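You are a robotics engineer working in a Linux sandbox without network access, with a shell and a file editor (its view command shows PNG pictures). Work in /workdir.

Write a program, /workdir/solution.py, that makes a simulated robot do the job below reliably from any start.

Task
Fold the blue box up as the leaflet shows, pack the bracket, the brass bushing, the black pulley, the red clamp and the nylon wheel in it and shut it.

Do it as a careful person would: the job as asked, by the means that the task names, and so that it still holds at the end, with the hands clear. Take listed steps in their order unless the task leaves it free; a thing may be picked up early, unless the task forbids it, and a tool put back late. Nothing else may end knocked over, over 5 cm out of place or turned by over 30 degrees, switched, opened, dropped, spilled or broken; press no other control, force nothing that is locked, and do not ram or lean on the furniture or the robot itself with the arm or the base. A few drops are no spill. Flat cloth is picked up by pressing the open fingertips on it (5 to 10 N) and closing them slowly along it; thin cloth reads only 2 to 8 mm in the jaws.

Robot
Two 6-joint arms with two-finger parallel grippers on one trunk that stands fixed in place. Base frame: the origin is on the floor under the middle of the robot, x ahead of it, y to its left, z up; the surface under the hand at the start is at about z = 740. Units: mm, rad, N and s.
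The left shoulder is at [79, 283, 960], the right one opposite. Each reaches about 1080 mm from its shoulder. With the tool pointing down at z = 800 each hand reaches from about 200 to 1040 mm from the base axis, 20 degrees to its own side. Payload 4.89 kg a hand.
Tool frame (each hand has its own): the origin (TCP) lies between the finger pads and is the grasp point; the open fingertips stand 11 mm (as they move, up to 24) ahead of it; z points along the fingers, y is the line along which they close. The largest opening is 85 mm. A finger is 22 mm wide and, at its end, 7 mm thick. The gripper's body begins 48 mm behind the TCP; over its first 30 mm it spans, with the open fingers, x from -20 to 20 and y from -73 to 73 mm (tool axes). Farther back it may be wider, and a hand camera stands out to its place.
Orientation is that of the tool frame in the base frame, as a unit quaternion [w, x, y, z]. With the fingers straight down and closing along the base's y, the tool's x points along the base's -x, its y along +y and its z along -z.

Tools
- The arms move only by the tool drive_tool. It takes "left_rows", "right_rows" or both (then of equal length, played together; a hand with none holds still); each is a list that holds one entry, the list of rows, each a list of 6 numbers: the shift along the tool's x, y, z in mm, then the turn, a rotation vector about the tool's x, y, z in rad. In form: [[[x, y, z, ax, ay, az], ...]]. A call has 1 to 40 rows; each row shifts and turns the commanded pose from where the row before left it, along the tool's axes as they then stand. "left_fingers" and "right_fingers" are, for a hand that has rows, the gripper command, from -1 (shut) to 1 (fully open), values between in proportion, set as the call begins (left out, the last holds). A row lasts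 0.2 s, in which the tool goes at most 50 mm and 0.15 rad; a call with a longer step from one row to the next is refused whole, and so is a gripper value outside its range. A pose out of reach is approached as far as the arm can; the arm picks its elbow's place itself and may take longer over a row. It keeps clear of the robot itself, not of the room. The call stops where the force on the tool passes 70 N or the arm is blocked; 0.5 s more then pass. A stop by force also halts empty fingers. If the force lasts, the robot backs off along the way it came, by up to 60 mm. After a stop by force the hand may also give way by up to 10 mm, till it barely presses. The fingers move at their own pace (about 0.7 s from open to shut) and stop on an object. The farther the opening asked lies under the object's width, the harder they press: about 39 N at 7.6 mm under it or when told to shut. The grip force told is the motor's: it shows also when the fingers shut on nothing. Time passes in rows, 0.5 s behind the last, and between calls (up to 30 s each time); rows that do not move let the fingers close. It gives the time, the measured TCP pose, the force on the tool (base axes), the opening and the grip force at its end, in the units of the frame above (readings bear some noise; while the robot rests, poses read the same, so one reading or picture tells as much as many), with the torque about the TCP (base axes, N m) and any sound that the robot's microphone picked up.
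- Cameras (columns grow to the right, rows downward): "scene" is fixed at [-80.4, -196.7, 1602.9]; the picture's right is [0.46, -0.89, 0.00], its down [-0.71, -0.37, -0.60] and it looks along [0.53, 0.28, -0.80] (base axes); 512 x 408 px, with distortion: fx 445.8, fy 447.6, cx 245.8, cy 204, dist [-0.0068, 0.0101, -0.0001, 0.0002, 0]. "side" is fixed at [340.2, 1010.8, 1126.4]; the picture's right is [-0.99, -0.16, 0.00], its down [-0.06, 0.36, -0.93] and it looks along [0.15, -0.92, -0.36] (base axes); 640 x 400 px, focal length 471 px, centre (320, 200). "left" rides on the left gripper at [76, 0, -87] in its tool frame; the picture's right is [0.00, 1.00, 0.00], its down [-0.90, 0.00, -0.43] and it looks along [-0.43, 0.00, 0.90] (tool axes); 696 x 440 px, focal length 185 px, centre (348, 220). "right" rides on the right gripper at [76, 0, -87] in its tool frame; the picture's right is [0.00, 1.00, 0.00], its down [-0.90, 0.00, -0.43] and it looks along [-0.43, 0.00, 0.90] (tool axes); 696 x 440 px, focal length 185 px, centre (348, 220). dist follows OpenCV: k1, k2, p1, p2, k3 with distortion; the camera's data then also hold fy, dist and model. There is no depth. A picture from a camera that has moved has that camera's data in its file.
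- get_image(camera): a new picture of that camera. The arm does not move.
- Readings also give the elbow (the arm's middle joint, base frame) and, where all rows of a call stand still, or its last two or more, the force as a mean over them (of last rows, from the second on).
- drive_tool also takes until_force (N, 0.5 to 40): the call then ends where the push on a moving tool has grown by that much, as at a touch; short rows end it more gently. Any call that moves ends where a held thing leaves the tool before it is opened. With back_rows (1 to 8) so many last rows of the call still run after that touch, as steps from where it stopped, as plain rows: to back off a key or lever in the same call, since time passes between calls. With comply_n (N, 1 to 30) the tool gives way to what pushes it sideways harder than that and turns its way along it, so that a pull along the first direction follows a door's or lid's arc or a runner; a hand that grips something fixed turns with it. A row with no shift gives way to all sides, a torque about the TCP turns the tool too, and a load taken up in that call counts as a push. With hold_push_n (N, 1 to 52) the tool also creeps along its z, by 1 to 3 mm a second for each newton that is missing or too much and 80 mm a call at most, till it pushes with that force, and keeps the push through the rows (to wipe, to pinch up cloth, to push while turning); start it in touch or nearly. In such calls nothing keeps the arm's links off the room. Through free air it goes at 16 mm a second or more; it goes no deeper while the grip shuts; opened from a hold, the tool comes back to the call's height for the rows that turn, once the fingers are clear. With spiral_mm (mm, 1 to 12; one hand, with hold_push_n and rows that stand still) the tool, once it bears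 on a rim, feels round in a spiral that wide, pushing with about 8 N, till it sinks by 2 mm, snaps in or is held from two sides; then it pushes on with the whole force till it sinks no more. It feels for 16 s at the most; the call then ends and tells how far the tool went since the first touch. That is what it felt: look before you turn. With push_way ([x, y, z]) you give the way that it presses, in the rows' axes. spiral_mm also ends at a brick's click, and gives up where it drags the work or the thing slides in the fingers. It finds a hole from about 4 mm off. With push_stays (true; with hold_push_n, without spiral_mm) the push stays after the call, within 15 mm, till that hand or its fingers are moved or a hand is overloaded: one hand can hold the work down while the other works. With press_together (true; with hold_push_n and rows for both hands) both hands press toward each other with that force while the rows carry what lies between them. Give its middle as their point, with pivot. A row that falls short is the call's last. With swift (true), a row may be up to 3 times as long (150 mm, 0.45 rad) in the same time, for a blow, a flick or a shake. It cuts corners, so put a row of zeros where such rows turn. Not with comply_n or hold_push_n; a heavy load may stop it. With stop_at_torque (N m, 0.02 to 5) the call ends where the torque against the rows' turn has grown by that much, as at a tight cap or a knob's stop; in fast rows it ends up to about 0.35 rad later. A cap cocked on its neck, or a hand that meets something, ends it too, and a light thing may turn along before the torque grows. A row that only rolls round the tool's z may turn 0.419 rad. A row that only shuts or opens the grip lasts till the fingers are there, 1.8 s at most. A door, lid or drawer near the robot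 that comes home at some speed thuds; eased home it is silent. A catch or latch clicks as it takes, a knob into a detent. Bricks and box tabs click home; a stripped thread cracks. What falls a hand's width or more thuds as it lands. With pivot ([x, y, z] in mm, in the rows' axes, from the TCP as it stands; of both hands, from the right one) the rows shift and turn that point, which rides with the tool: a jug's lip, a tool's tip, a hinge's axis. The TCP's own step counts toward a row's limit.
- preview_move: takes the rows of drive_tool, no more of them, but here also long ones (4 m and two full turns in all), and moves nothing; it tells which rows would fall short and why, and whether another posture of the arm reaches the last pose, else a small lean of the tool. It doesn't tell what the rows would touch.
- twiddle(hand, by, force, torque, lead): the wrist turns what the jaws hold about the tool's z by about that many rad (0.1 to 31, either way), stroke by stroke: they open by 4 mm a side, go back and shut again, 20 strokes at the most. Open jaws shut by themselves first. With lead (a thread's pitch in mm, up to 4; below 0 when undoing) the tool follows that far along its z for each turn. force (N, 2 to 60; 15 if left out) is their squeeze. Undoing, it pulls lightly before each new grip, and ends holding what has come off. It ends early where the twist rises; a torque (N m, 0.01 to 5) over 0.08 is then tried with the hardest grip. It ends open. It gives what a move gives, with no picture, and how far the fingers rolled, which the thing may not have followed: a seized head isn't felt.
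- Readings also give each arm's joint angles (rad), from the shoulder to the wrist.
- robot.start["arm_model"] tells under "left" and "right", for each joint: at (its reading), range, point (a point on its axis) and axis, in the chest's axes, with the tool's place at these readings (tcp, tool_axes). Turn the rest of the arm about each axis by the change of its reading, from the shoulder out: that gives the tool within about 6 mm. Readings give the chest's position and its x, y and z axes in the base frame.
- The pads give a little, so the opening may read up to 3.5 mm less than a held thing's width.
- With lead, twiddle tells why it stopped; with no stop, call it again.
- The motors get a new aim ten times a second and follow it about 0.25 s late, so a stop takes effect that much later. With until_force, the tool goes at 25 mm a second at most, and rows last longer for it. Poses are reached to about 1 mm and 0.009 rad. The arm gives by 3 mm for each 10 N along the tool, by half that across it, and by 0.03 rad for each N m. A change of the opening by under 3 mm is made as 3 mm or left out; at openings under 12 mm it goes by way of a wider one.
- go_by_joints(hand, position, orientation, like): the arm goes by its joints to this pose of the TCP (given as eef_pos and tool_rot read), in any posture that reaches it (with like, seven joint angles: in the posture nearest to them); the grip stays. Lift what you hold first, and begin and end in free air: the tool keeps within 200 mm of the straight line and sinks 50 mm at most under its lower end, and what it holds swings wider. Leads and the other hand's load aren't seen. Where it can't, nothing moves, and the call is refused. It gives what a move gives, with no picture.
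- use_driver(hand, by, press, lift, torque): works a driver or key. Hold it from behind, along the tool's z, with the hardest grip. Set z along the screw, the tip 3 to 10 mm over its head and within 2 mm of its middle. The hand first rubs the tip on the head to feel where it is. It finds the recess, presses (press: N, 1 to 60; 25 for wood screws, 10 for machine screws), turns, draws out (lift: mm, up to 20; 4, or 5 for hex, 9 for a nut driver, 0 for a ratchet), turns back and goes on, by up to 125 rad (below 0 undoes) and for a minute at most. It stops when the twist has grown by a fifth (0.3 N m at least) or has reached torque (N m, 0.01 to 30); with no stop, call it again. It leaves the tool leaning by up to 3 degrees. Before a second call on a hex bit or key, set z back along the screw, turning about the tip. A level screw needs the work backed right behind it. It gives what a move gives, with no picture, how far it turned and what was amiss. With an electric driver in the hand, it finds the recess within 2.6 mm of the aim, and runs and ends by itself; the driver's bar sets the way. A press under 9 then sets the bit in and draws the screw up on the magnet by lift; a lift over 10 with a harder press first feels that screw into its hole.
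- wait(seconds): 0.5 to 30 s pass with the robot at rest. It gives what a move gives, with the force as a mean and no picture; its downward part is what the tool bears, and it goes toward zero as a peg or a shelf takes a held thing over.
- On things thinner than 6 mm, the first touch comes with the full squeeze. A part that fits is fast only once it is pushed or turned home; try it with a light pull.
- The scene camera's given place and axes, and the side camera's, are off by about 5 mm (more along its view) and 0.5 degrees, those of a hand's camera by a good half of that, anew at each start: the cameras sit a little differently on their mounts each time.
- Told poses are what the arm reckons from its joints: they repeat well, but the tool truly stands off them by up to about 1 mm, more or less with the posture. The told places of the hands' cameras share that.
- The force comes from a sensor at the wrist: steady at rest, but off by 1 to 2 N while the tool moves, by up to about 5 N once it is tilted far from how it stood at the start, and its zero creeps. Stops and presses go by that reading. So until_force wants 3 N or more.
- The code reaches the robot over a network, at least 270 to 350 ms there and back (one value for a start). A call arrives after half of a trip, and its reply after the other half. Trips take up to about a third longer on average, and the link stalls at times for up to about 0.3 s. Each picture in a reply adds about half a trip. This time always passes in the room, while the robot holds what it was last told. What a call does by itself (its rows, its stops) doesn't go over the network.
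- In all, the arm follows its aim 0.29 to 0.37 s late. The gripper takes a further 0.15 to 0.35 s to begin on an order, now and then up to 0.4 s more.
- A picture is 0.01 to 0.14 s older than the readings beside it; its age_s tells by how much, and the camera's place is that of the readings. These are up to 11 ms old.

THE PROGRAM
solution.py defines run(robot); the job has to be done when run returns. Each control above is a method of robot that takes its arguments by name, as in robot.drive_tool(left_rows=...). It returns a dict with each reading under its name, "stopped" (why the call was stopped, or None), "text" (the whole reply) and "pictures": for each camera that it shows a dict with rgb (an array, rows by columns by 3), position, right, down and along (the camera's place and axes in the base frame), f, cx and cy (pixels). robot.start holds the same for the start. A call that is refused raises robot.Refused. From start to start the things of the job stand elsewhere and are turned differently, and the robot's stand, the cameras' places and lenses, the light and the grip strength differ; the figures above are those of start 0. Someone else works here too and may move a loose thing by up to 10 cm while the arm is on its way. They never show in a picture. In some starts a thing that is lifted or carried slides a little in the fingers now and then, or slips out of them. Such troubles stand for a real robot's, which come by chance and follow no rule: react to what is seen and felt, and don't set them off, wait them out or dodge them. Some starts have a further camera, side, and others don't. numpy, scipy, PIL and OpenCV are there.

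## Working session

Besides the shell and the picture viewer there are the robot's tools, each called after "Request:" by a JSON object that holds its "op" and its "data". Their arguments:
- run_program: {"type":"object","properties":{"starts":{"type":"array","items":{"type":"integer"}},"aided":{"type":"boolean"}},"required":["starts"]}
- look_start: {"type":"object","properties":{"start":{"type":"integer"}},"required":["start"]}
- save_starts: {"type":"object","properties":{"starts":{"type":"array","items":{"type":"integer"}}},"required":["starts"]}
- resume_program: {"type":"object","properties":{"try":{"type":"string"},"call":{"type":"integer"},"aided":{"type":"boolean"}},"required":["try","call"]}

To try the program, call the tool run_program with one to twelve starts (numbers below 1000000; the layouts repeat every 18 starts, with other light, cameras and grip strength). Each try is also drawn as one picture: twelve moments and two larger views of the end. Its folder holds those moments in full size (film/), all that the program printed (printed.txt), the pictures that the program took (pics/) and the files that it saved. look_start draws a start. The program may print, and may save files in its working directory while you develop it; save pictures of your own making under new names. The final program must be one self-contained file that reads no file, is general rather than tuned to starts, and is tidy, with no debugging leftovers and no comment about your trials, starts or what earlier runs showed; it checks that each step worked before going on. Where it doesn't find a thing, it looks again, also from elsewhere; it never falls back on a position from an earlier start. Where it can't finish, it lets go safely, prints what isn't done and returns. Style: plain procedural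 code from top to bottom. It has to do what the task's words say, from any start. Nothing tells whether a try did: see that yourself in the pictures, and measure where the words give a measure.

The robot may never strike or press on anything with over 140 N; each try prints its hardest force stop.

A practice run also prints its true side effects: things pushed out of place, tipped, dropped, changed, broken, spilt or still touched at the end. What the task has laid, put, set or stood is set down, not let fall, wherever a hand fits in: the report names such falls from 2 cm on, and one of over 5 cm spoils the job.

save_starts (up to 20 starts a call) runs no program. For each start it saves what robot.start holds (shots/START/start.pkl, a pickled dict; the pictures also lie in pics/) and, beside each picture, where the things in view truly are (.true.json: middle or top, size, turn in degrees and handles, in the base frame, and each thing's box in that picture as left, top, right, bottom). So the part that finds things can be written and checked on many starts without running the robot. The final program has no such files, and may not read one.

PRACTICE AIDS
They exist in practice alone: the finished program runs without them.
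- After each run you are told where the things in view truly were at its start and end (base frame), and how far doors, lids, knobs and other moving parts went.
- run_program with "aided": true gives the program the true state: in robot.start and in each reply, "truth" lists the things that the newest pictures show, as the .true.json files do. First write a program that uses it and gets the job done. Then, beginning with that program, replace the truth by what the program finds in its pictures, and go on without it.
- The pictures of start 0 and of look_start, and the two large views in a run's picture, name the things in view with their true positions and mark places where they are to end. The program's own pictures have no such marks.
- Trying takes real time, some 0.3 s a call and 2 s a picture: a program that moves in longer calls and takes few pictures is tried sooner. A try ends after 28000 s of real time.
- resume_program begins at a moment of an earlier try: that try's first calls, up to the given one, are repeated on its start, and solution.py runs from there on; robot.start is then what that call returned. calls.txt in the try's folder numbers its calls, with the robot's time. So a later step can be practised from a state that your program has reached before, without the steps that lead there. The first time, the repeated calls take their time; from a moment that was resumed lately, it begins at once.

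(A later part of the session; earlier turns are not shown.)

View /workdir/tmp/o6.png

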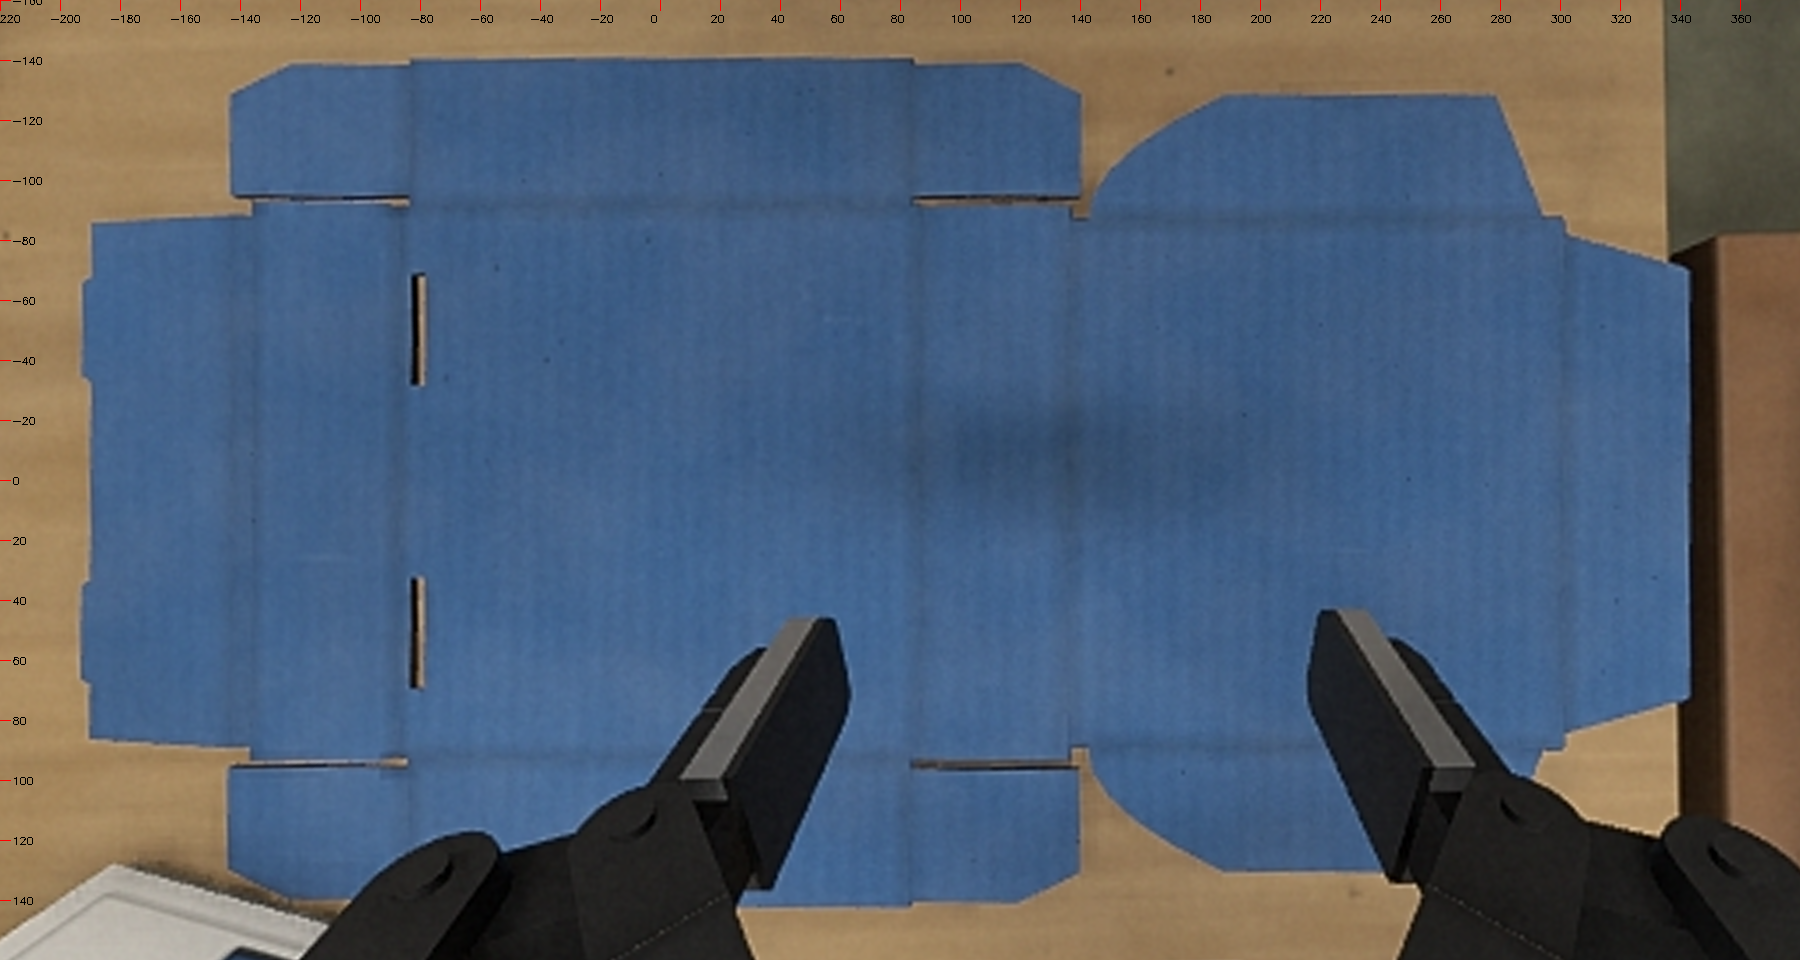

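View /workdir/tmp/a.png

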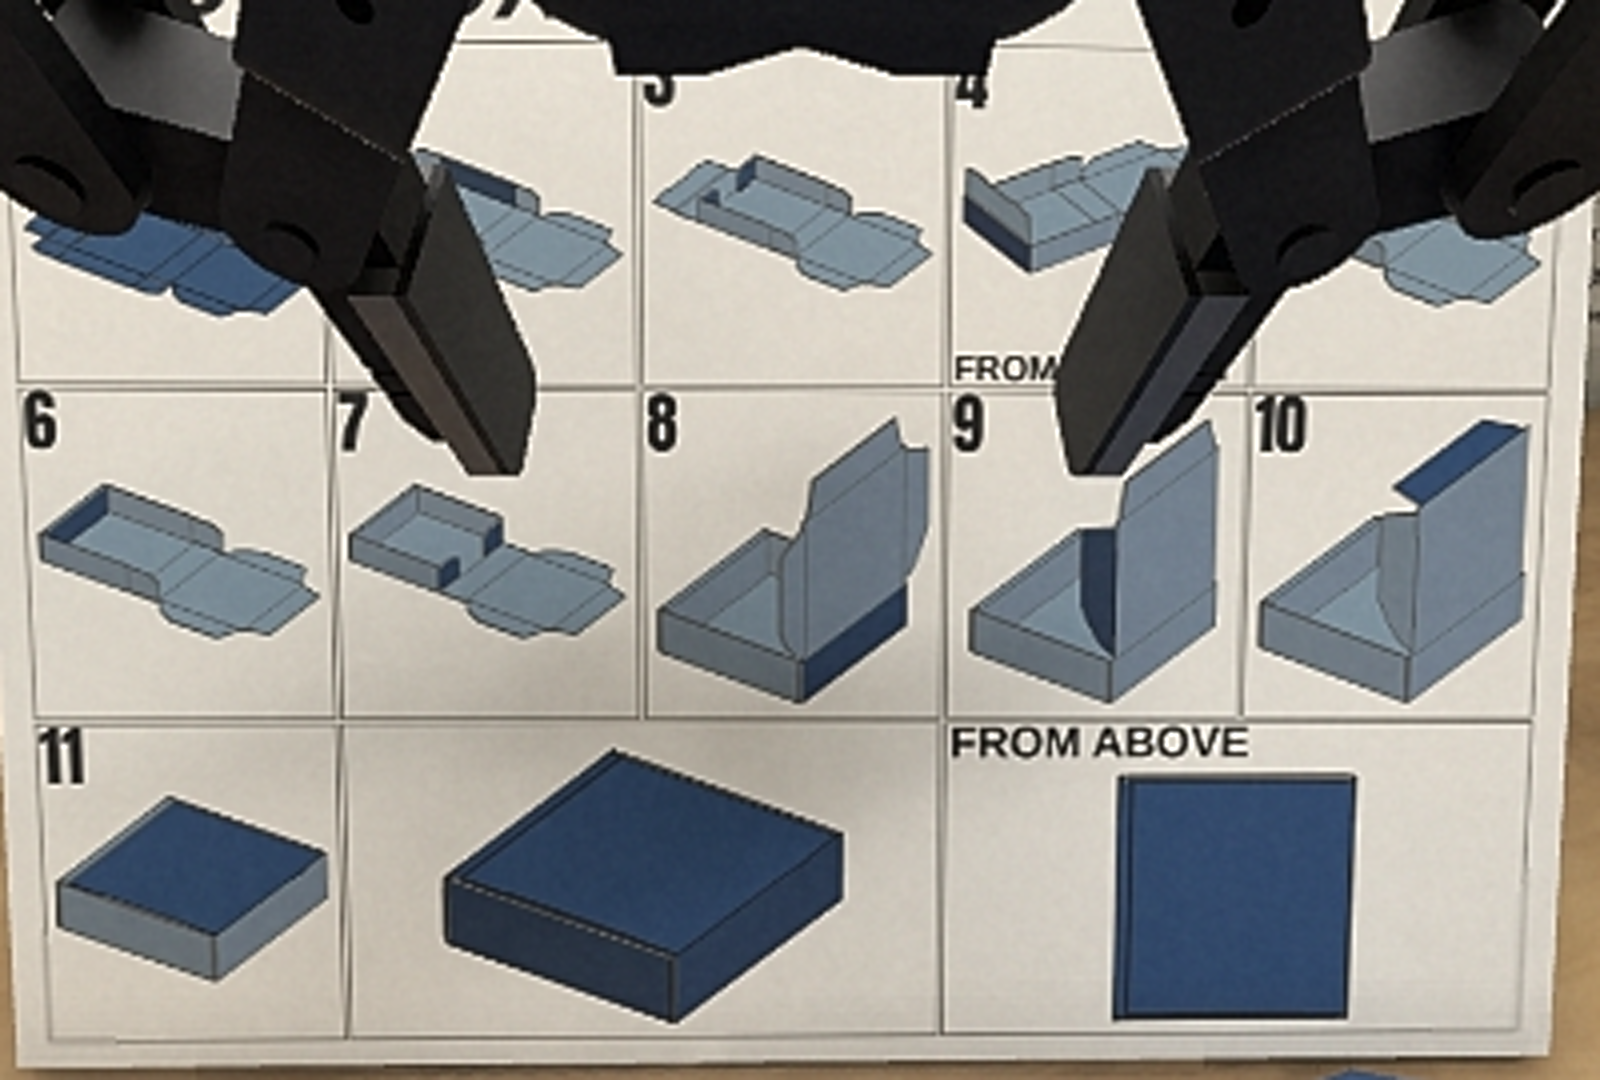

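```bash
cd /workdir; mkdir -p dev; cat > dev/lib0.py <<'E'
import numpy as np, json, time
from scipy.spatial.transform import Rotation as Rot
np.set_printoptions(precision=1, suppress=True, linewidth=200)
DOWN=np.diag([-1.,1,-1])
TIP=24.0
def rx(a): return Rot.from_rotvec([np.radians(a),0,0]).as_matrix()
def ry(a): return Rot.from_rotvec([0,np.radians(a),0]).as_matrix()
def rz(a): return Rot.from_rotvec([0,0,np.radians(a)]).as_matrix()
class S: pass
def meas(h):
    q=S.r[h+'_tool_rot']
    return np.array(S.r[h+'_eef_pos'],float), Rot.from_quat([q[1],q[2],q[3],q[0]]).as_matrix()
def init(robot):
    S.robot=robot; S.r=robot.start; S.cmd={h:meas(h) for h in ('left','right')}; S.ang={}; S.t0=time.time()
    S.O=np.zeros(3); S.B=np.eye(3)
    if 'truth' in robot.start: take(robot.start['truth'])
def take(tr):
    if isinstance(tr,dict): tr=tr['things']
    got={}
    for x in tr:
        if x['name']=='blue box': S.box=x
        if 'now' in x and x['name'].startswith('blue box'): got[x['name'][9:]]=x['now']
    S.ang.update(got); S.truth=tr
    return got
def setbox():
    S.O=np.array([S.box['centre'][0],S.box['centre'][1],740.]); S.B=rz(S.box['yaw'])
def pic(*cams,tag=''):
    got={}
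    for c in cams:
        g=S.robot.get_image(camera=c)
        if 'truth' in g: got.update(take(g['truth']))
    print('PIC',tag,cams,{k:v for k,v in got.items() if abs(v)>0.5},S.box['centre'],S.box['yaw'],S.box['tilt'])
def seg(p0,R0,p1,R1,step,ang,n=None):
    rv=Rot.from_matrix(R0.T@R1).as_rotvec()
    if n is None: n=max(1,int(np.ceil(max(np.linalg.norm(p1-p0)/step,np.linalg.norm(rv)/ang))))
    return [(p0+(p1-p0)*k/n, R0@Rot.from_rotvec(rv*k/n).as_matrix()) for k in range(1,n+1)]
def torows(p,R,poses):
    rows=[]
    for p1,R1 in poses:
        rows.append([float(v) for v in (*(R.T@(p1-p)),*Rot.from_matrix(R.T@R1).as_rotvec())]); p,R=p1,R1
    return rows
def W(t,R):
    Rw=S.B@R
    return S.O+S.B@np.array(t,float)-TIP*Rw[:,2], Rw
def tipb(h):
    p,R=meas(h); return S.B.T@(p+TIP*R[:,2]-S.O)
def fb(h): return S.B.T@np.array(S.r[h+'_wrist_force'])
def go(h,way,step=45,ang=0.14,fingers=None,tag='',resync=False,**k):
    if resync: S.cmd[h]=meas(h)
    p,R=S.cmd[h]; poses=[]
    for t,Rb in way:
        p1,R1=W(t,Rb); poses+=seg(p,R,p1,R1,step,ang); p,R=p1,R1
    if fingers is not None: k[h+'_fingers']=fingers
    for i in range(0,len(poses),40):
        rows=torows(*S.cmd[h],poses[i:i+40])
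        S.r=S.robot.drive_tool(**{h+'_rows':[rows]},**k)
        S.cmd[h]=poses[i:i+40][-1]
        if S.r['stopped']: break
    mp,mR=meas(h)
    extra={a:b for a,b in S.r.items() if not a.startswith(('left','right','chest')) and a not in('text','t','truth','stopped','pictures')}
    print(f"{S.r['t']:6.1f} {tag:10s} {h:5s} tip",tipb(h),'err',S.B.T@(mp-S.cmd[h][0]),'rot',np.degrees(Rot.from_matrix(S.cmd[h][1].T@mR).as_rotvec()),'F',fb(h),'w',S.r[h+'_grip_width'],S.r['stopped'] or '',extra or '')
    if S.r['stopped']: S.cmd[h]=(mp,S.cmd[h][1])
E
cat > dev/e1.py <<'E'
def run(robot):
    init(robot); setbox(); print(S.box)
    RH=rx(30)@rz(90)@DOWN      # right hand leans to -y
    RL=rx(0)@rz(90)@DOWN
    go('right',[([30,-60,150],RH)],fingers=-1)
    go('left',[([-170,0,200],RL)],fingers=-1)
    go('left',[([-170,20,10],RL)])
    go('left',[([-170,20,-10],RL)],step=2,until_force=3,tag='touch')
    z0=tipb('left')[2]
    go('left',[([-170,20,z0+5],RL)])
    go('left',[([-170,20,z0+5],RL)])
    go('right',[([30,-40,20],RH)])
    go('right',[([30,-40,-10],RH)],step=2,until_force=15,tag='hold')
    pic('side','scene')
    go('left',[([-155,20,z0+1],RL)])
    go('left',[([-135,20,z0+1],RL)],step=1,until_force=4,tag='edge')
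    t=tipb('left'); pic('left')
    r=-t[0]-91.5-7
    print('r',r)
    for a in (5,10,20,30,45,60,75,90):
        A=np.radians(a)
        x=-91.5-7-(r-1)*np.cos(A); z=z0+1+r*np.sin(A)*(1 if a<25 else 0.8)
        go('left',[([x,20,z],RL)],step=2,tag=f'a{a}')
        print('   right',fb('right'))
        pic('side')
    go('left',[([-160,20,z],RL)],step=10)
    pic('side')
    robot.wait(seconds=10)
    pic('side')
    for x in (-85,-75,-65):
        go('left',[([x,20,25],RL)],step=5)
        pic('side')
        go('left',[([-160,20,25],RL)],step=10)
        pic('side')
    print(time.time()-S.t0)
E
cat dev/lib0.py dev/e1.py > solution.py
```

```text
(no output)
```

Request:
{"op": "run_program", "data": {"starts": [1], "aided": true}}

```text
start 1: the program ran to its end; ended at 82 s after 45 calls; force stops 1, the hardest at 70 N; side effects: parts box is still touched; picture: runs/003_start1/film.png
truly, at the start (base frame, mm): blue box middle [433.0, 171.0, 741.0], turned 1.0 degrees; bracket middle [318.0, -206.0, 749.0], turned 0.0 degrees; blue box inside top [433.0, 172.0, 743.0], turned 1.0 degrees; brass bushing middle [360.0, -72.0, 750.0], turned 18.0 degrees; black pulley middle [378.0, -138.0, 749.0], turned 129.0 degrees; red clamp middle [445.0, -87.0, 749.0], turned -112.0 degrees; nylon wheel middle [485.0, -194.0, 750.0], turned 177.0 degrees; box leaflet middle [723.0, 253.0, 873.0], turned -78.0 degrees; blue box right side middle [549.0, 173.0, 741.0], turned to 0.0 degrees (shut 90.0, open 0.0); blue box right front ear middle [551.0, 60.0, 741.0], turned to -0.0 degrees (shut 90.0, open 0.0); blue box front wall middle [435.0, 59.0, 741.0], turned to -0.0 degrees (shut 90.0, open 0.0); blue box right back ear middle [547.0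, 283.0, 741.0], turned to 0.0 degrees (shut 90.0, open 0.0); blue box wall top middle [435.0, 32.0, 741.0], turned to -0.0 degrees (shut 90.0, open 0.0); blue box inner wall middle [436.0, 4.0, 741.0], turned to 0.0 degrees (shut 90.0, open 0.0); green work shirt middle [535.0, -544.0, 781.0], its own corners (two of the hem, then the upper outer ends) [[399.0, -500.0, 742.0], [535.0, -526.0, 741.0], [449.0, -620.0, 743.0], [465.0, -465.0, 741.0]], the middle of its top edge [674.0, -553.0, 749.0], 13% lying open; blue box back wall middle [431.0, 282.0, 741.0], turned to -0.0 degrees (shut 90.0, open 0.0)
truly, at the end (base frame, mm): blue box middle [433.0, 171.0, 741.0], turned 1.0 degrees; bracket middle [318.0, -206.0, 749.0], turned 0.0 degrees; blue box inside top [433.0, 173.0, 743.0], turned 1.0 degrees; brass bushing middle [360.0, -72.0, 750.0], turned 18.0 degrees; black pulley middle [378.0, -138.0, 749.0], turned 129.0 degrees; red clamp middle [445.0, -87.0, 749.0], turned -112.0 degrees; nylon wheel middle [485.0, -194.0, 750.0], turned 177.0 degrees; blue box left side middle [317.0, 169.0, 741.0], turned to -0.0 degrees (shut 90.0, open 0.0); blue box front wall middle [435.0, 60.0, 741.0], turned to 0.0 degrees (shut 90.0, open 0.0); blue box wall top middle [436.0, 32.0, 742.0], turned to -0.0 degrees (shut 90.0, open 0.0); blue box right side middle [550.0, 173.0, 742.0], turned to 0.0 degrees (shut 90.0, open 0.0); blue box right front ear middle [551.0, 60.0, 742.0], turned to 0.0 degrees (shut 90.0, open 0.0); blue box left back ear middle [316.0, 280.0, 742.0], turned to 0.0 degrees (shut 90.0, open 0.0); blue box inner wall middle [436.0, 4.0, 741.0], turned to 0.0 degrees (shut 90.0, open 0.0); blue box left front ear middle [319.0, 57.0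, 742.0], turned to 0.0 degrees (shut 90.0, open 0.0); blue box back wall middle [432.0, 282.0, 741.0], turned to 0.0 degrees (shut 90.0, open 0.0)
truly, parts that move: blue box right side turns from 90 (shut) to 0 (open) degrees: 0 at the start, 0 to 0 on the way, 0 at the end; blue box right front ear turns from 90 (shut) to 0 (open) degrees: -0 at the start, -0 to -0 on the way, 0 at the end; blue box front wall turns from 90 (shut) to 0 (open) degrees: -0 at the start, -0 to -0 on the way, 0 at the end; blue box right back ear turns from 90 (shut) to 0 (open) degrees: 0 at the start, 0 to 0 on the way, 0 at the end; blue box wall top turns from 90 (shut) to 0 (open) degrees: -0 at the start, -0 to -0 on the way, -0 at the end; blue box inner wall turns from 90 (shut) to 0 (open) degrees: 0 at the start, 0 to 0 on the way, 0 at the end; blue box back wall turns from 90 (shut) to 0 (open) degrees: -0 at the start, -0 to -0 on the way, 0 at the end; blue box left front ear turns from 90 (shut) to 0 (open) degrees: -0 at the start, -0 to -0 on the way, 0 at the end
at 70 N'}
   right [-1.6 -1.1 -0.6]
PIC  ('side',) {} [433.0, 171.0, 741.0] 1.0 0
  34.5 a45        left  tip [-130.9   20.5   25.9] err [-0.2  0.5 -1.4] rot [0.  0.  0.2] F [ 0.2  0.4 -0.9] w 0.0  {'stops so far': '1, the hardest at 70 N'}
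   right [-1.7 -1.  -0.6]
PIC  ('side',) {} [433.0, 171.0, 741.0] 1.0 0
  37.2 a60        left  tip [-120.7   20.4   32.2] err [ 0.6  0.4 -1. ] rot [0.  0.  0.2] F [-0.1  0.4 -0.5] w 0.0  {'stops so far': '1, the hardest at 70 N'}
   right [-1.8 -1.2 -0.8]
PIC  ('side',) {} [433.0, 171.0, 741.0] 1.0 0
  39.8 a75        left  tip [-110.2   20.4   36. ] err [ 0.1  0.4 -0.9] rot [0.  0.  0.2] F [ 0.   0.3 -0.9] w 0.0  {'stops so far': '1, the hardest at 70 N'}
   right [-1.6 -0.8 -0.5]
PIC  ('side',) {} [433.0, 171.0, 741.0] 1.0 0
  42.5 a90        left  tip [-98.4  20.3  36.7] err [ 0.1  0.3 -1.5] rot [0.  0.  0.2] F [ 0.2  1.  -0.2] w 0.0  {'stops so far': '1, the hardest at 70 N'}
   right [-1.9 -1.  -0.5]
PIC  ('side',) {} [433.0, 171.0, 741.0] 1.0 0
  45.4            left  tip [-159.8   20.3   36.9] err [ 0.1  0.3 -1.3] rot [0.2 0.  0.2] F [ 0.2  0.5 -0.5] w 0.0  {'stops so far': '1, the hardest at 70 N'}
PIC  ('side',) {} [433.0, 171.0, 741.0] 1.0 0
PIC  ('side',) {} [433.0, 171.0, 741.0] 1.0 0
  61.3            left  tip [-85.2  20.2  24. ] err [-0.2  0.2 -1. ] rot [-0.2 -0.   0.2] F [ 0.   0.3 -0.6] w 0.0  {'stops so far': '1, the hardest at 70 N'}
PIC  ('side',) {} [433.0, 171.0, 741.0] 1.0 0
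  64.4            left  tip [-160.2   20.5   24.2] err [-0.2  0.5 -0.8] rot [0.  0.  0.2] F [ 0.7  0.7 -0.3] w 0.0  {'stops so far': '1, the hardest at 70 N'}
PIC  ('side',) {} [433.0, 171.0, 741.0] 1.0 0
  69.2            left  tip [-74.4  20.1  24.2] err [ 0.6  0.1 -0.8] rot [0.  0.  0.2] F [-0.2  0.6 -0.6] w 0.0  {'stops so far': '1, the hardest at 70 N'}
PIC  ('side',) {} [433.0, 171.0, 741.0] 1.0 0
  72.4            left  tip [-159.8   20.7   24.2] err [ 0.2  0.7 -0.8] rot [0.  0.  0.2] F [ 0.6  0.7 -0.9] w 0.0  {'stops so far': '1, the hardest at 70 N'}
PIC  ('side',) {} [433.0, 171.0, 741.0] 1.0 0
  77.7            left  tip [-64.3  20.2  24.1] err [ 0.7  0.2 -0.9] rot [-0.2 -0.   0.2] F [ 0.1  0.4 -0.4] w 0.0  {'stops so far': '1, the hardest at 70 N'}
PIC  ('side',) {} [433.0, 171.0, 741.0] 1.0 0
  81.3            left  tip [-159.5   20.7   24. ] err [ 0.5  0.7 -1. ] rot [0.  0.  0.2] F [ 0.1  0.3 -0.2] w 0.0  {'stops so far': '1, the hardest at 70 N'}
PIC  ('side',) {} [433.0, 171.0, 741.0] 1.0 0
103.76543116569519
```

```bash
cd /workdir; head -30 runs/003_start1/printed.txt | cut -c1-420
```

```text
{'name': 'blue box', 'centre': [433.0, 171.0, 741.0], 'size': [183.0, 173.0, 3.0], 'yaw': 1.0, 'tilt': 0, 'foot_top_z': [740.0, 743.0]}
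   3.4            right tip [ 29.9 -59.8 150.2] err [-0.   0.2  0.2] rot [-0.1 -0.1  0.2] F [-1.1 -1.4 -1.3] w 0.0  
   6.7            left  tip [-170.2    0.4  200.8] err [-0.2  0.5  0.8] rot [0.1 0.1 0.2] F [ 0.7  0.2 -0.6] w 0.0  
   8.7            left  tip [-170.3   20.1   10.6] err [-0.3  0.1  0.6] rot [-0.1 -0.1  0.2] F [ 0.4  0.6 -0.1] w 0.0  
  10.9 touch      left  tip [-170.5   20.2    0. ] err [-0.5  0.2 10. ] rot [-0.2 -0.   0.2] F [ 0.1  0.4 -0.3] w 0.0 stopped in row 8 (left hand): the force on the tool passed its limit at 70 N (the readings are from after the stop); the commanded pose is now the measured one {'stops so far': '1, the hardest at 70 N', 'stopped in row 8 (left hand)': 'the force on the tool passed its limit at 70 N (the readings are f
  12.0            left  tip [-170.1   20.1    5.2] err [-0.1  0.1  0.2] rot [0.  0.  0.2] F [ 0.3 -0.1 -0.7] w 0.0  {'stops so far': '1, the hardest at 70 N'}
  13.2            left  tip [-170.1   20.1    5.1] err [-0.1  0.1  0.1] rot [0.  0.  0.2] F [ 0.2 -0.2 -0.8] w 0.0  {'stops so far': '1, the hardest at 70 N'}
  14.7            right tip [ 29.7 -40.2  20.3] err [-0.2 -0.2  0.3] rot [-0.2 -0.2  0.2] F [-1.2 -1.2 -0.8] w 0.0  {'stops so far': '1, the hardest at 70 N'}
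  17.8 hold       right tip [ 29.9 -40.    8.4] err [-0.1 -0.1 18.3] rot [ 0.  -0.3  0.2] F [-1.8 -1.5  0.8] w 0.0 stopped in row 11 (right hand): the force on the tool changed by as much as was asked; the commanded pose now lies on the row's line, as far along as the tool got {'stops so far': '1, the hardest at 70 N', 'stopped in row 11 (right hand)': "the force on the tool changed by as much as was asked; the comma
PIC  ('side', 'scene') {} [433.0, 171.0, 741.0] 1.0 0
  19.9            left  tip [-155.1   19.9    0.7] err [-0.1 -0.1 -0.3] rot [-0.2 -0.   0.2] F [-0.4  0.2 -0.3] w 0.0  {'stops so far': '1, the hardest at 70 N'}
  23.3 edge       left  tip [-145.    19.6    2.5] err [-10.   -0.4   1.5] rot [0.  0.  0.2] F [-1.1  1.1  2.2] w 0.0 stopped in row 13 (left hand): the force on the tool changed by as much as was asked; the commanded pose now lies on the row's line, as far along as the tool got {'stops so far': '1, the hardest at 70 N', 'stopped in row 13 (left hand)': "the force on the tool changed by as much as was asked; the comm
PIC  ('left',) {} [433.0, 171.0, 741.0] 1.0 0
r 46.479433956146124
  25.1 a5         left  tip [-144.5   20.8    3.3] err [-0.7  0.8 -1.8] rot [0.  0.  0.2] F [ 0.5  0.5 -0.7] w 0.0  {'stops so far': '1, the hardest at 70 N'}
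   right [-1.7 -1.  -0.8]
PIC  ('side',) {} [433.0, 171.0, 742.0] 1.0 0
  27.2 a10        left  tip [-142.8   20.4    7.5] err [ 0.5  0.4 -1.6] rot [0.  0.  0.2] F [ 0.4  0.6 -0.8] w 0.0  {'stops so far': '1, the hardest at 70 N'}
   right [-1.9 -1.1 -0.7]
PIC  ('side',) {} [433.0, 171.0, 742.0] 1.0 0
  29.7 a20        left  tip [-141.    20.    15.1] err [ 0.3 -0.  -1.8] rot [0.  0.  0.2] F [ 0.2  0.5 -1.3] w 0.0  {'stops so far': '1, the hardest at 70 N'}
   right [-1.9 -1.2 -0.6]
PIC  ('side',) {} [433.0, 171.0, 741.0] 1.0 0
  31.9 a30        left  tip [-137.5   20.5   18.3] err [ 0.4  0.5 -1.3] rot [0.  0.  0.2] F [-0.3  0.  -0.9] w 0.0  {'stops so far': '1, the hardest at 70 N'}
   right [-1.6 -1.1 -0.6]
PIC  ('side',) {} [433.0, 171.0, 741.0] 1.0 0
  34.5 a45        left  tip [-130.9   20.5   25.9] err [-0.2  0.5 -1.4] rot [0.  0.  0.2] F [ 0.2  0.4 -0.9] w 0.0  {'stops so far': '1, the hardest at 70 N'}
   right [-1.7 -1.  -0.6]
PIC  ('side',) {} [433.0, 171.0, 741.0] 1.0 0
  37.2 a60        left  tip [-120.7   20.4   32.2] err [ 0.6  0.4 -1. ] rot [0.  0.  0.2] F [-0.1  0.4 -0.5] w 0.0  {'stops so far': '1, the hardest at 70 N'}
```

View /workdir/runs/003_start1/film.png

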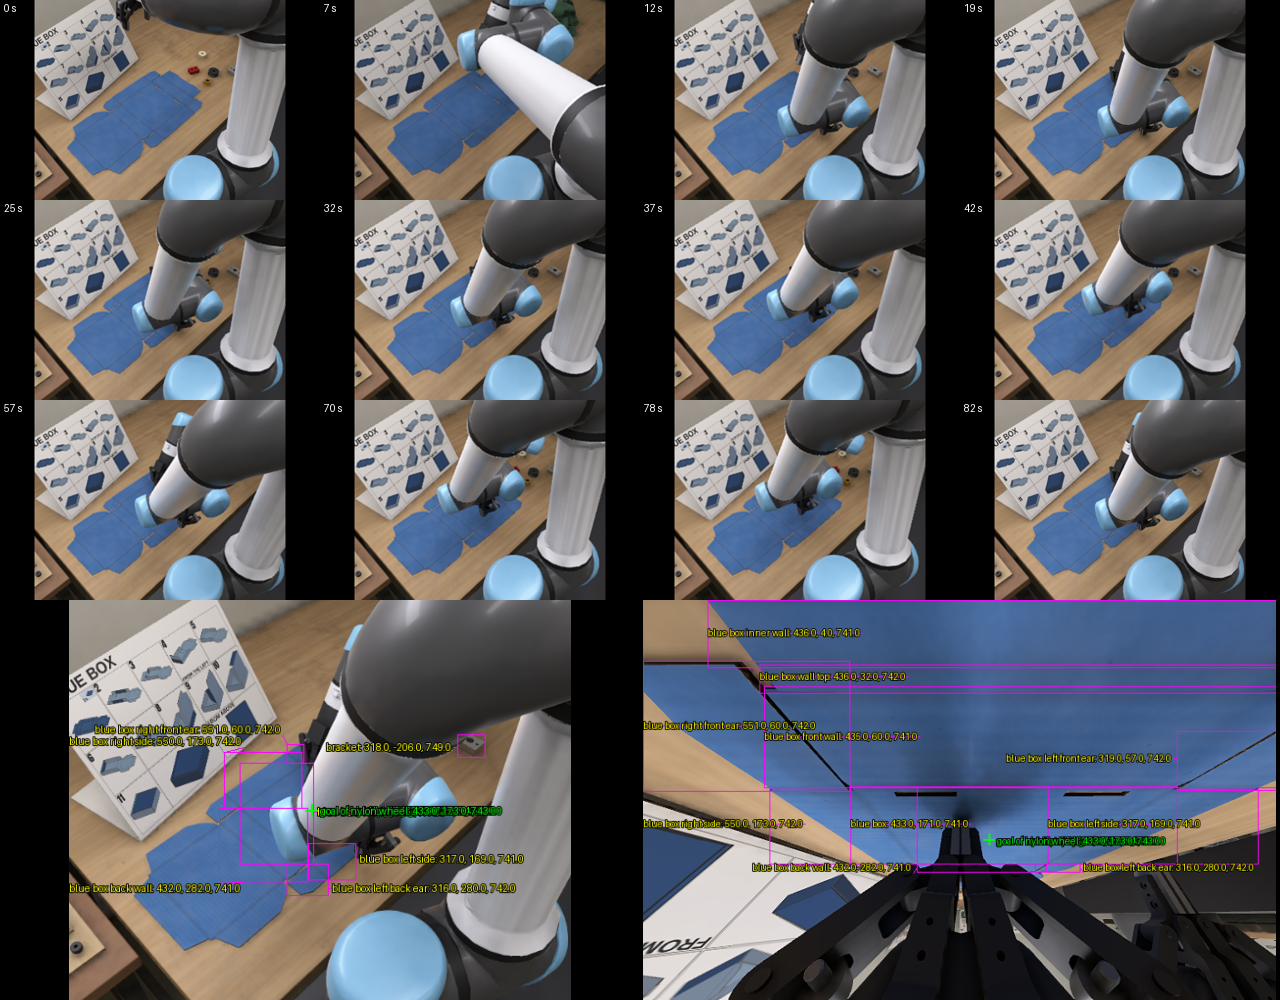

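```bash
cd /workdir; ls runs/003_start1/pics | grep png | tr '\n' ' '; grep -m3 "stopped in" runs/003_start1/printed.txt | cut -c400-900; python3 -c "
import cv2,numpy as np,glob
P='runs/003_start1/pics/'
f=sorted(glob.glob(P+'*_side.png')); l=sorted(glob.glob(P+'*_left.png'))
a=cv2.imread(l[1]); b=cv2.imread(f[2]); c=cv2.imread(l[0])
cv2.imwrite('tmp/a.png',np.vstack([np.hstack([a,cv2.resize(b,(696,440))]),np.hstack([cv2.resize(a[200:310,261:435],(696,440),interpolation=cv2.INTER_CUBIC),cv2.resize(c[230:340,180:354],(696,440),interpolation=cv2.INTER_CUBIC)])]))
"
```

```text
000_left.png 000_right.png 000_scene.png 000_side.png 012_side.png 013_scene.png 016_left.png 019_side.png 021_side.png 023_side.png 026_side.png 028_side.png 031_side.png 033_side.png 036_side.png 038_side.png 041_side.png 043_side.png 046_side.png 048_side.png 051_side.png 054_side.png 056_side.png N (the readings are from after the stop); the commanded pose is now the measured one'}
 was asked; the commanded pose now lies on the row's line, as far along as the tool got"}
s was asked; the commanded pose now lies on the row's line, as far along as the tool got"}
```

View /workdir/tmp/a.png

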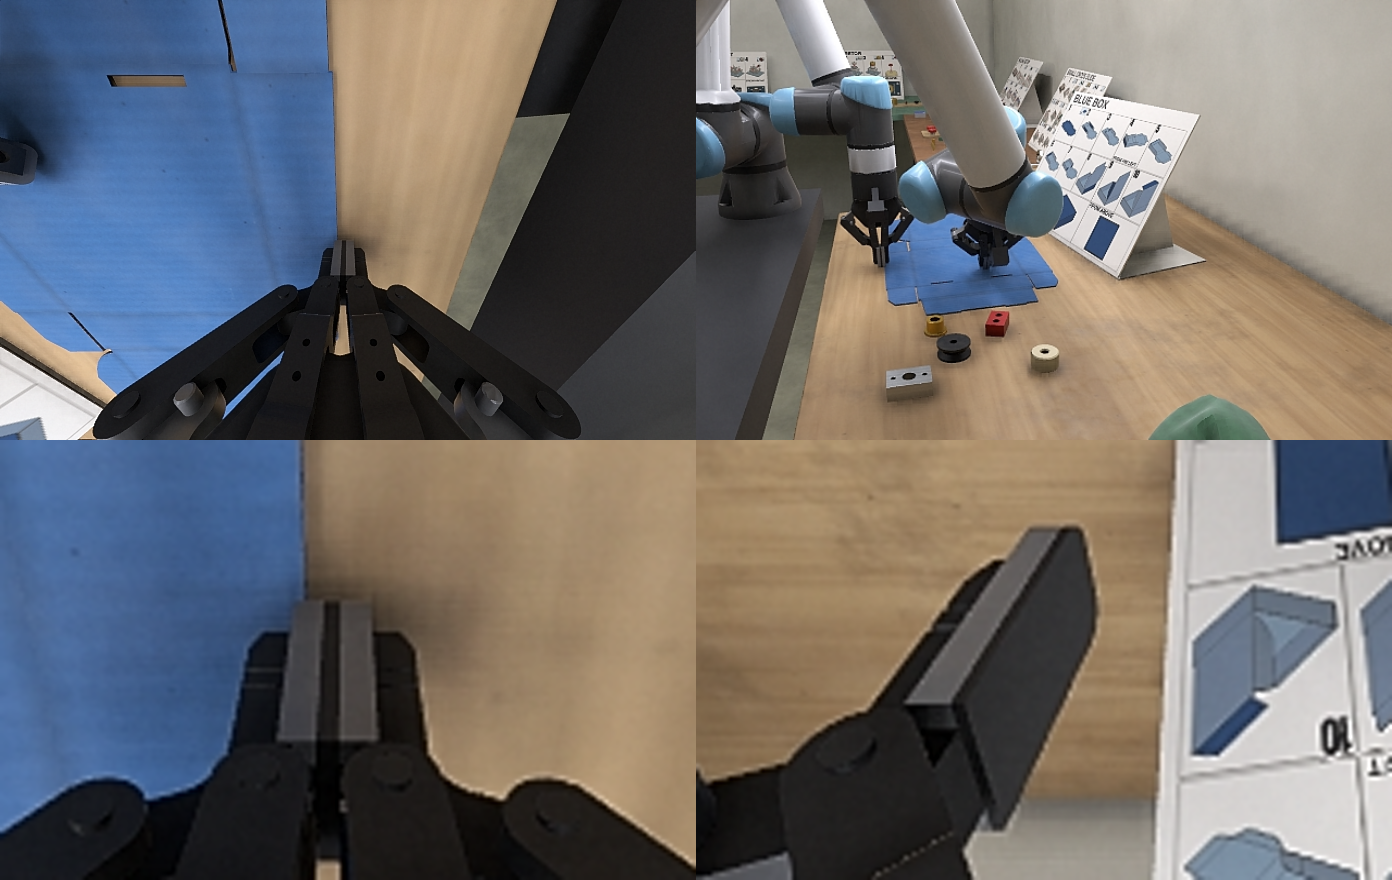

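```bash
cd /workdir; python3 - <<'E'
s=open('dev/lib0.py').read()
s=s.replace("""    extra={a:b for a,b in S.r.items() if not a.startswith(('left','right','chest')) and a not in('text','t','truth','stopped','pictures')}""",
"""    extra={a:b for a,b in S.r.items() if not a.startswith(('left','right','chest','stop')) and a not in('text','t','truth','stopped','pictures')}""")
s=s.replace("S.r['stopped'] or ''","(S.r['stopped'] or '')[:90]")
s=s.replace("def go(h,way,step=45,ang=0.14,fingers=None,tag='',resync=False,**k):","def go(h,way,step=45,ang=0.14,fingers=None,tag='',resync=False,still=0,**k):")
s=s.replace("    if fingers is not None: k","    poses+=[poses[-1]]*still\n    if fingers is not None: k")
s+='''
def press(h,n,rows=6,way=(0,0,-1),stay=True,tag='press'):
    p,R=S.cmd[h]
    k={'push_stays':True} if stay else {}
    S.r=S.robot.drive_tool(**{h+'_rows':[[[0.]*6]*rows]},hold_push_n=n,push_way=[float(v) for v in R.T@S.B@np.array(way,float)],**k)
    print(f"{S.r['t']:6.1f} {tag:10s} {h:5s} tip",tipb(h),'F',fb(h),S.r['stopped'],{a:b for a,b in S.r.items() if not a.startswith(('left','right','chest','stop')) and a not in('text','t','truth','stopped','pictures')})
    S.cmd[h]=(meas(h)[0],R)
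'''
open('dev/lib0.py','w').write(s)
E
cat > dev/e2.py <<'E'
def run(robot):
    init(robot); setbox(); print(S.box)
    RH=rx(30)@rz(90)@DOWN
    RL=rx(0)@rz(90)@DOWN
    go('right',[([30,-60,150],RH),([30,-40,20],RH)],fingers=-1)
    go('right',[([30,-40,10],RH)],step=5)
    press('right',15)
    print(S.r['text'])
    go('left',[([-170,0,200],RL),([-160,20,10],RL)],fingers=-1)
    go('left',[([-160,20,2],RL)],step=5,still=2)
    for z in (1,0.5,0,-0.5,-1,-1.5):
        go('left',[([-160,20,z],RL)],still=2,tag=f'z{z}')
        if fb('left')[2]>2: break
    z0=z+0.5
    go('left',[([-151,20,z0],RL)],step=3,still=2)
    for x in np.arange(-150,-143,0.5):
        go('left',[([x,20,z0],RL)],still=2,tag=f'x{x}')
        if fb('left')[0]<-3: break
    pic('left')
    print('right',fb('right'),tipb('right'))
    r=-x-91.5-6.6
    for a in (2,4,6,8,10,15,20,25,30,40):
        A=np.radians(a)
        go('left',[([-91.5-6.6-r*np.cos(A),20,z0+r*np.sin(A)*(1 if a<12 else 0.9)],RL)],step=1,still=2,tag=f'a{a}')
        if a in (6,15,30): pic('right')
    for x in (-120,-110,-100):
        go('left',[([x,20,25],RL)],step=3,still=2)
        pic('right')
    go('left',[([-160,20,25],RL)],step=10)
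    pic('right')
    robot.wait(seconds=10)
    pic('right')
    for x in (-90,-80,-70):
        go('left',[([x,20,25],RL)],step=5,still=2)
        pic('right')
        go('left',[([-160,20,25],RL)],step=10)
        pic('right')
    print(time.time()-S.t0)
E
cat dev/lib0.py dev/e2.py > solution.py
```

```text
(no output)
```

Request:
{"op": "run_program", "data": {"starts": [1], "aided": true}}

```text
start 1: the program ran to its end; ended at 116 s after 62 calls; force stops 3, the hardest at 70 N; side effects: parts box is still touched; picture: runs/004_start1/film.png
truly, at the start (base frame, mm): blue box middle [433.0, 171.0, 741.0], turned 1.0 degrees; bracket middle [318.0, -206.0, 749.0], turned 0.0 degrees; blue box inside top [433.0, 172.0, 743.0], turned 1.0 degrees; brass bushing middle [360.0, -72.0, 750.0], turned 18.0 degrees; black pulley middle [378.0, -138.0, 749.0], turned 129.0 degrees; red clamp middle [445.0, -87.0, 749.0], turned -112.0 degrees; nylon wheel middle [485.0, -194.0, 750.0], turned 177.0 degrees; box leaflet middle [723.0, 253.0, 873.0], turned -78.0 degrees; blue box right side middle [549.0, 173.0, 741.0], turned to 0.0 degrees (shut 90.0, open 0.0); blue box right front ear middle [551.0, 60.0, 741.0], turned to -0.0 degrees (shut 90.0, open 0.0); blue box front wall middle [435.0, 59.0, 741.0], turned to -0.0 degrees (shut 90.0, open 0.0); blue box right back ear middle [547.0, 283.0, 741.0], turned to 0.0 degrees (shut 90.0, open 0.0); blue box wall top middle [435.0, 32.0, 741.0], turned to -0.0 degrees (shut 90.0, open 0.0); blue box inner wall middle [436.0, 4.0, 741.0], turned to 0.0 degrees (shut 90.0, open 0.0); green work shirt middle [535.0, -544.0, 781.0], its own corners (two of the hem, then the upper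 outer ends) [[399.0, -500.0, 742.0], [535.0, -526.0, 741.0], [449.0, -620.0, 743.0], [465.0, -465.0, 741.0]], the middle of its top edge [674.0, -553.0, 749.0], 13% lying open; blue box back wall middle [431.0, 282.0, 741.0], turned to -0.0 degrees (shut 90.0, open 0.0)
truly, at the end (base frame, mm): blue box middle [436.0, 171.0, 741.0], turned 1.0 degrees; bracket middle [318.0, -206.0, 749.0], turned 0.0 degrees; blue box inside top [436.0, 173.0, 743.0], turned 1.0 degrees; brass bushing middle [360.0, -72.0, 750.0], turned 18.0 degrees; black pulley middle [378.0, -138.0, 749.0], turned 129.0 degrees; red clamp middle [445.0, -87.0, 749.0], turned -112.0 degrees; nylon wheel middle [485.0, -194.0, 750.0], turned 177.0 degrees; blue box left side middle [320.0, 169.0, 741.0], turned to 0.0 degrees (shut 90.0, open 0.0); blue box front wall middle [438.0, 60.0, 741.0], turned to 0.0 degrees (shut 90.0, open 0.0); blue box wall top middle [439.0, 32.0, 742.0], turned to -0.0 degrees (shut 90.0, open 0.0); blue box right side middle [552.0, 173.0, 742.0], turned to 0.0 degrees (shut 90.0, open 0.0); blue box right front ear middle [554.0, 61.0, 742.0], turned to 0.0 degrees (shut 90.0, open 0.0); blue box left back ear middle [318.0, 279.0, 742.0], turned to 0.0 degrees (shut 90.0, open 0.0); blue box inner wall middle [440.0, 5.0, 741.0], turned to 0.0 degrees (shut 90.0, open 0.0); blue box left front ear middle [322.0, 56.0, 741.0], turned to -0.0 degrees (shut 90.0, open 0.0); blue box back wall middle [434.0, 282.0, 741.0], turned to 0.0 degrees (shut 90.0, open 0.0)
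truly, parts that move: blue box right side turns from 90 (shut) to 0 (open) degrees: 0 at the start, 0 to 0 on the way, 0 at the end; blue box right front ear turns from 90 (shut) to 0 (open) degrees: -0 at the start, -0 to -0 on the way, 0 at the end; blue box front wall turns from 90 (shut) to 0 (open) degrees: -0 at the start, -0 to -0 on the way, 0 at the end; blue box right back ear turns from 90 (shut) to 0 (open) degrees: 0 at the start, 0 to 0 on the way, 0 at the end; blue box wall top turns from 90 (shut) to 0 (open) degrees: -0 at the start, -0 to -0 on the way, -0 at the end; blue box inner wall turns from 90 (shut) to 0 (open) degrees: 0 at the start, 0 to 0 on the way, 0 at the end; blue box back wall turns from 90 (shut) to 0 (open) degrees: -0 at the start, -0 to -0 on the way, 0 at the end; blue box left side turns from 90 (shut) to 0 (open) degrees: 0 at the start, 0 to 0 on the way, 0 at the end
 20.2    6.7] err [-0.1  0.2 -0.2] rot [-0.1  0.1  0. ] F [ 0.3  0.1 -0.7] w 0.0  
  58.9 a15        left  tip [-141.7   20.5    9.4] err [ 0.3  0.6 -0.2] rot [-0.1  0.1  0. ] F [ 0.   0.3 -0.5] w 0.0  
PIC  ('right',) {} [436.0, 171.0, 742.0] 1.0 0
  61.5 a20        left  tip [-140.9   19.8   12.7] err [-0.1 -0.1 -0.3] rot [-0.1  0.1  0. ] F [ 0.2  0.5 -0.2] w 0.0  
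  63.7 a25        left  tip [-139.3   20.4   16.3] err [-0.   0.4  0. ] rot [-0.1  0.1  0. ] F [ 0.   0.6 -0.7] w 0.0  
  65.8 a30        left  tip [-137.7   20.4   19.4] err [-0.2  0.4 -0. ] rot [-0.1  0.1  0. ] F [-0.3  0.7 -0.7] w 0.0  
PIC  ('right',) {} [436.0, 171.0, 741.0] 1.0 0
  69.3 a40        left  tip [-132.4   20.9   24.7] err [ 0.5  0.9 -0.6] rot [-0.1  0.1  0. ] F [ 0.4  0.7 -0.5] w 0.0  
  71.6            left  tip [-119.6   20.    24.2] err [ 0.4 -0.  -0.8] rot [-0.1  0.1  0. ] F [ 0.1  0.4 -0.7] w 0.0  
PIC  ('right',) {} [436.0, 171.0, 741.0] 1.0 0
  74.4            left  tip [-109.5   19.9   24.5] err [ 0.5 -0.1 -0.5] rot [-0.1  0.1  0. ] F [-0.3  0.5 -0.8] w 0.0  
PIC  ('right',) {} [436.0, 171.0, 741.0] 1.0 0
  77.0            left  tip [-99.5  20.5  24.3] err [ 0.5  0.5 -0.7] rot [-0.1  0.1  0. ] F [-0.2  0.4 -1. ] w 0.0  
PIC  ('right',) {} [436.0, 171.0, 741.0] 1.0 0
  79.7            left  tip [-159.3   20.4   24. ] err [ 0.7  0.5 -1. ] rot [-0.1  0.1  0. ] F [ 0.5  0.3 -0.4] w 0.0  
PIC  ('right',) {} [436.0, 171.0, 741.0] 1.0 0
PIC  ('right',) {} [436.0, 171.0, 741.0] 1.0 0
  95.7            left  tip [-89.3  20.3  24. ] err [ 0.7  0.4 -1. ] rot [-0.1  0.1  0. ] F [-0.5  0.5 -0.8] w 0.0  
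PIC  ('right',) {} [436.0, 171.0, 741.0] 1.0 0
  98.5            left  tip [-159.6   21.    24.2] err [ 0.4  1.  -0.8] rot [-0.1  0.1  0. ] F [ 0.4  0.5 -0.6] w 0.0  
PIC  ('right',) {} [436.0, 171.0, 741.0] 1.0 0
 103.6            left  tip [-79.4  20.3  24.1] err [ 0.6  0.3 -0.9] rot [-0.1  0.1  0. ] F [ 0.   0.6 -0.6] w 0.0  
PIC  ('right',) {} [436.0, 171.0, 741.0] 1.0 0
 106.6            left  tip [-159.5   20.7   24.6] err [ 0.5  0.7 -0.4] rot [-0.1  0.1  0. ] F [ 0.1  0.2 -0.2] w 0.0  
PIC  ('right',) {} [436.0, 171.0, 741.0] 1.0 0
 112.1            left  tip [-69.6  20.   24.1] err [ 0.4  0.  -0.9] rot [-0.1  0.1  0. ] F [ 0.2  0.5 -0.3] w 0.0  
PIC  ('right',) {} [436.0, 171.0, 741.0] 1.0 0
 115.2            left  tip [-159.3   21.    24.3] err [ 0.7  1.1 -0.7] rot [-0.1  0.1  0. ] F [ 0.2 -0.1 -0.3] w 0.0  
PIC  ('right',) {} [436.0, 171.0, 741.0] 1.0 0
168.4307906627655
```

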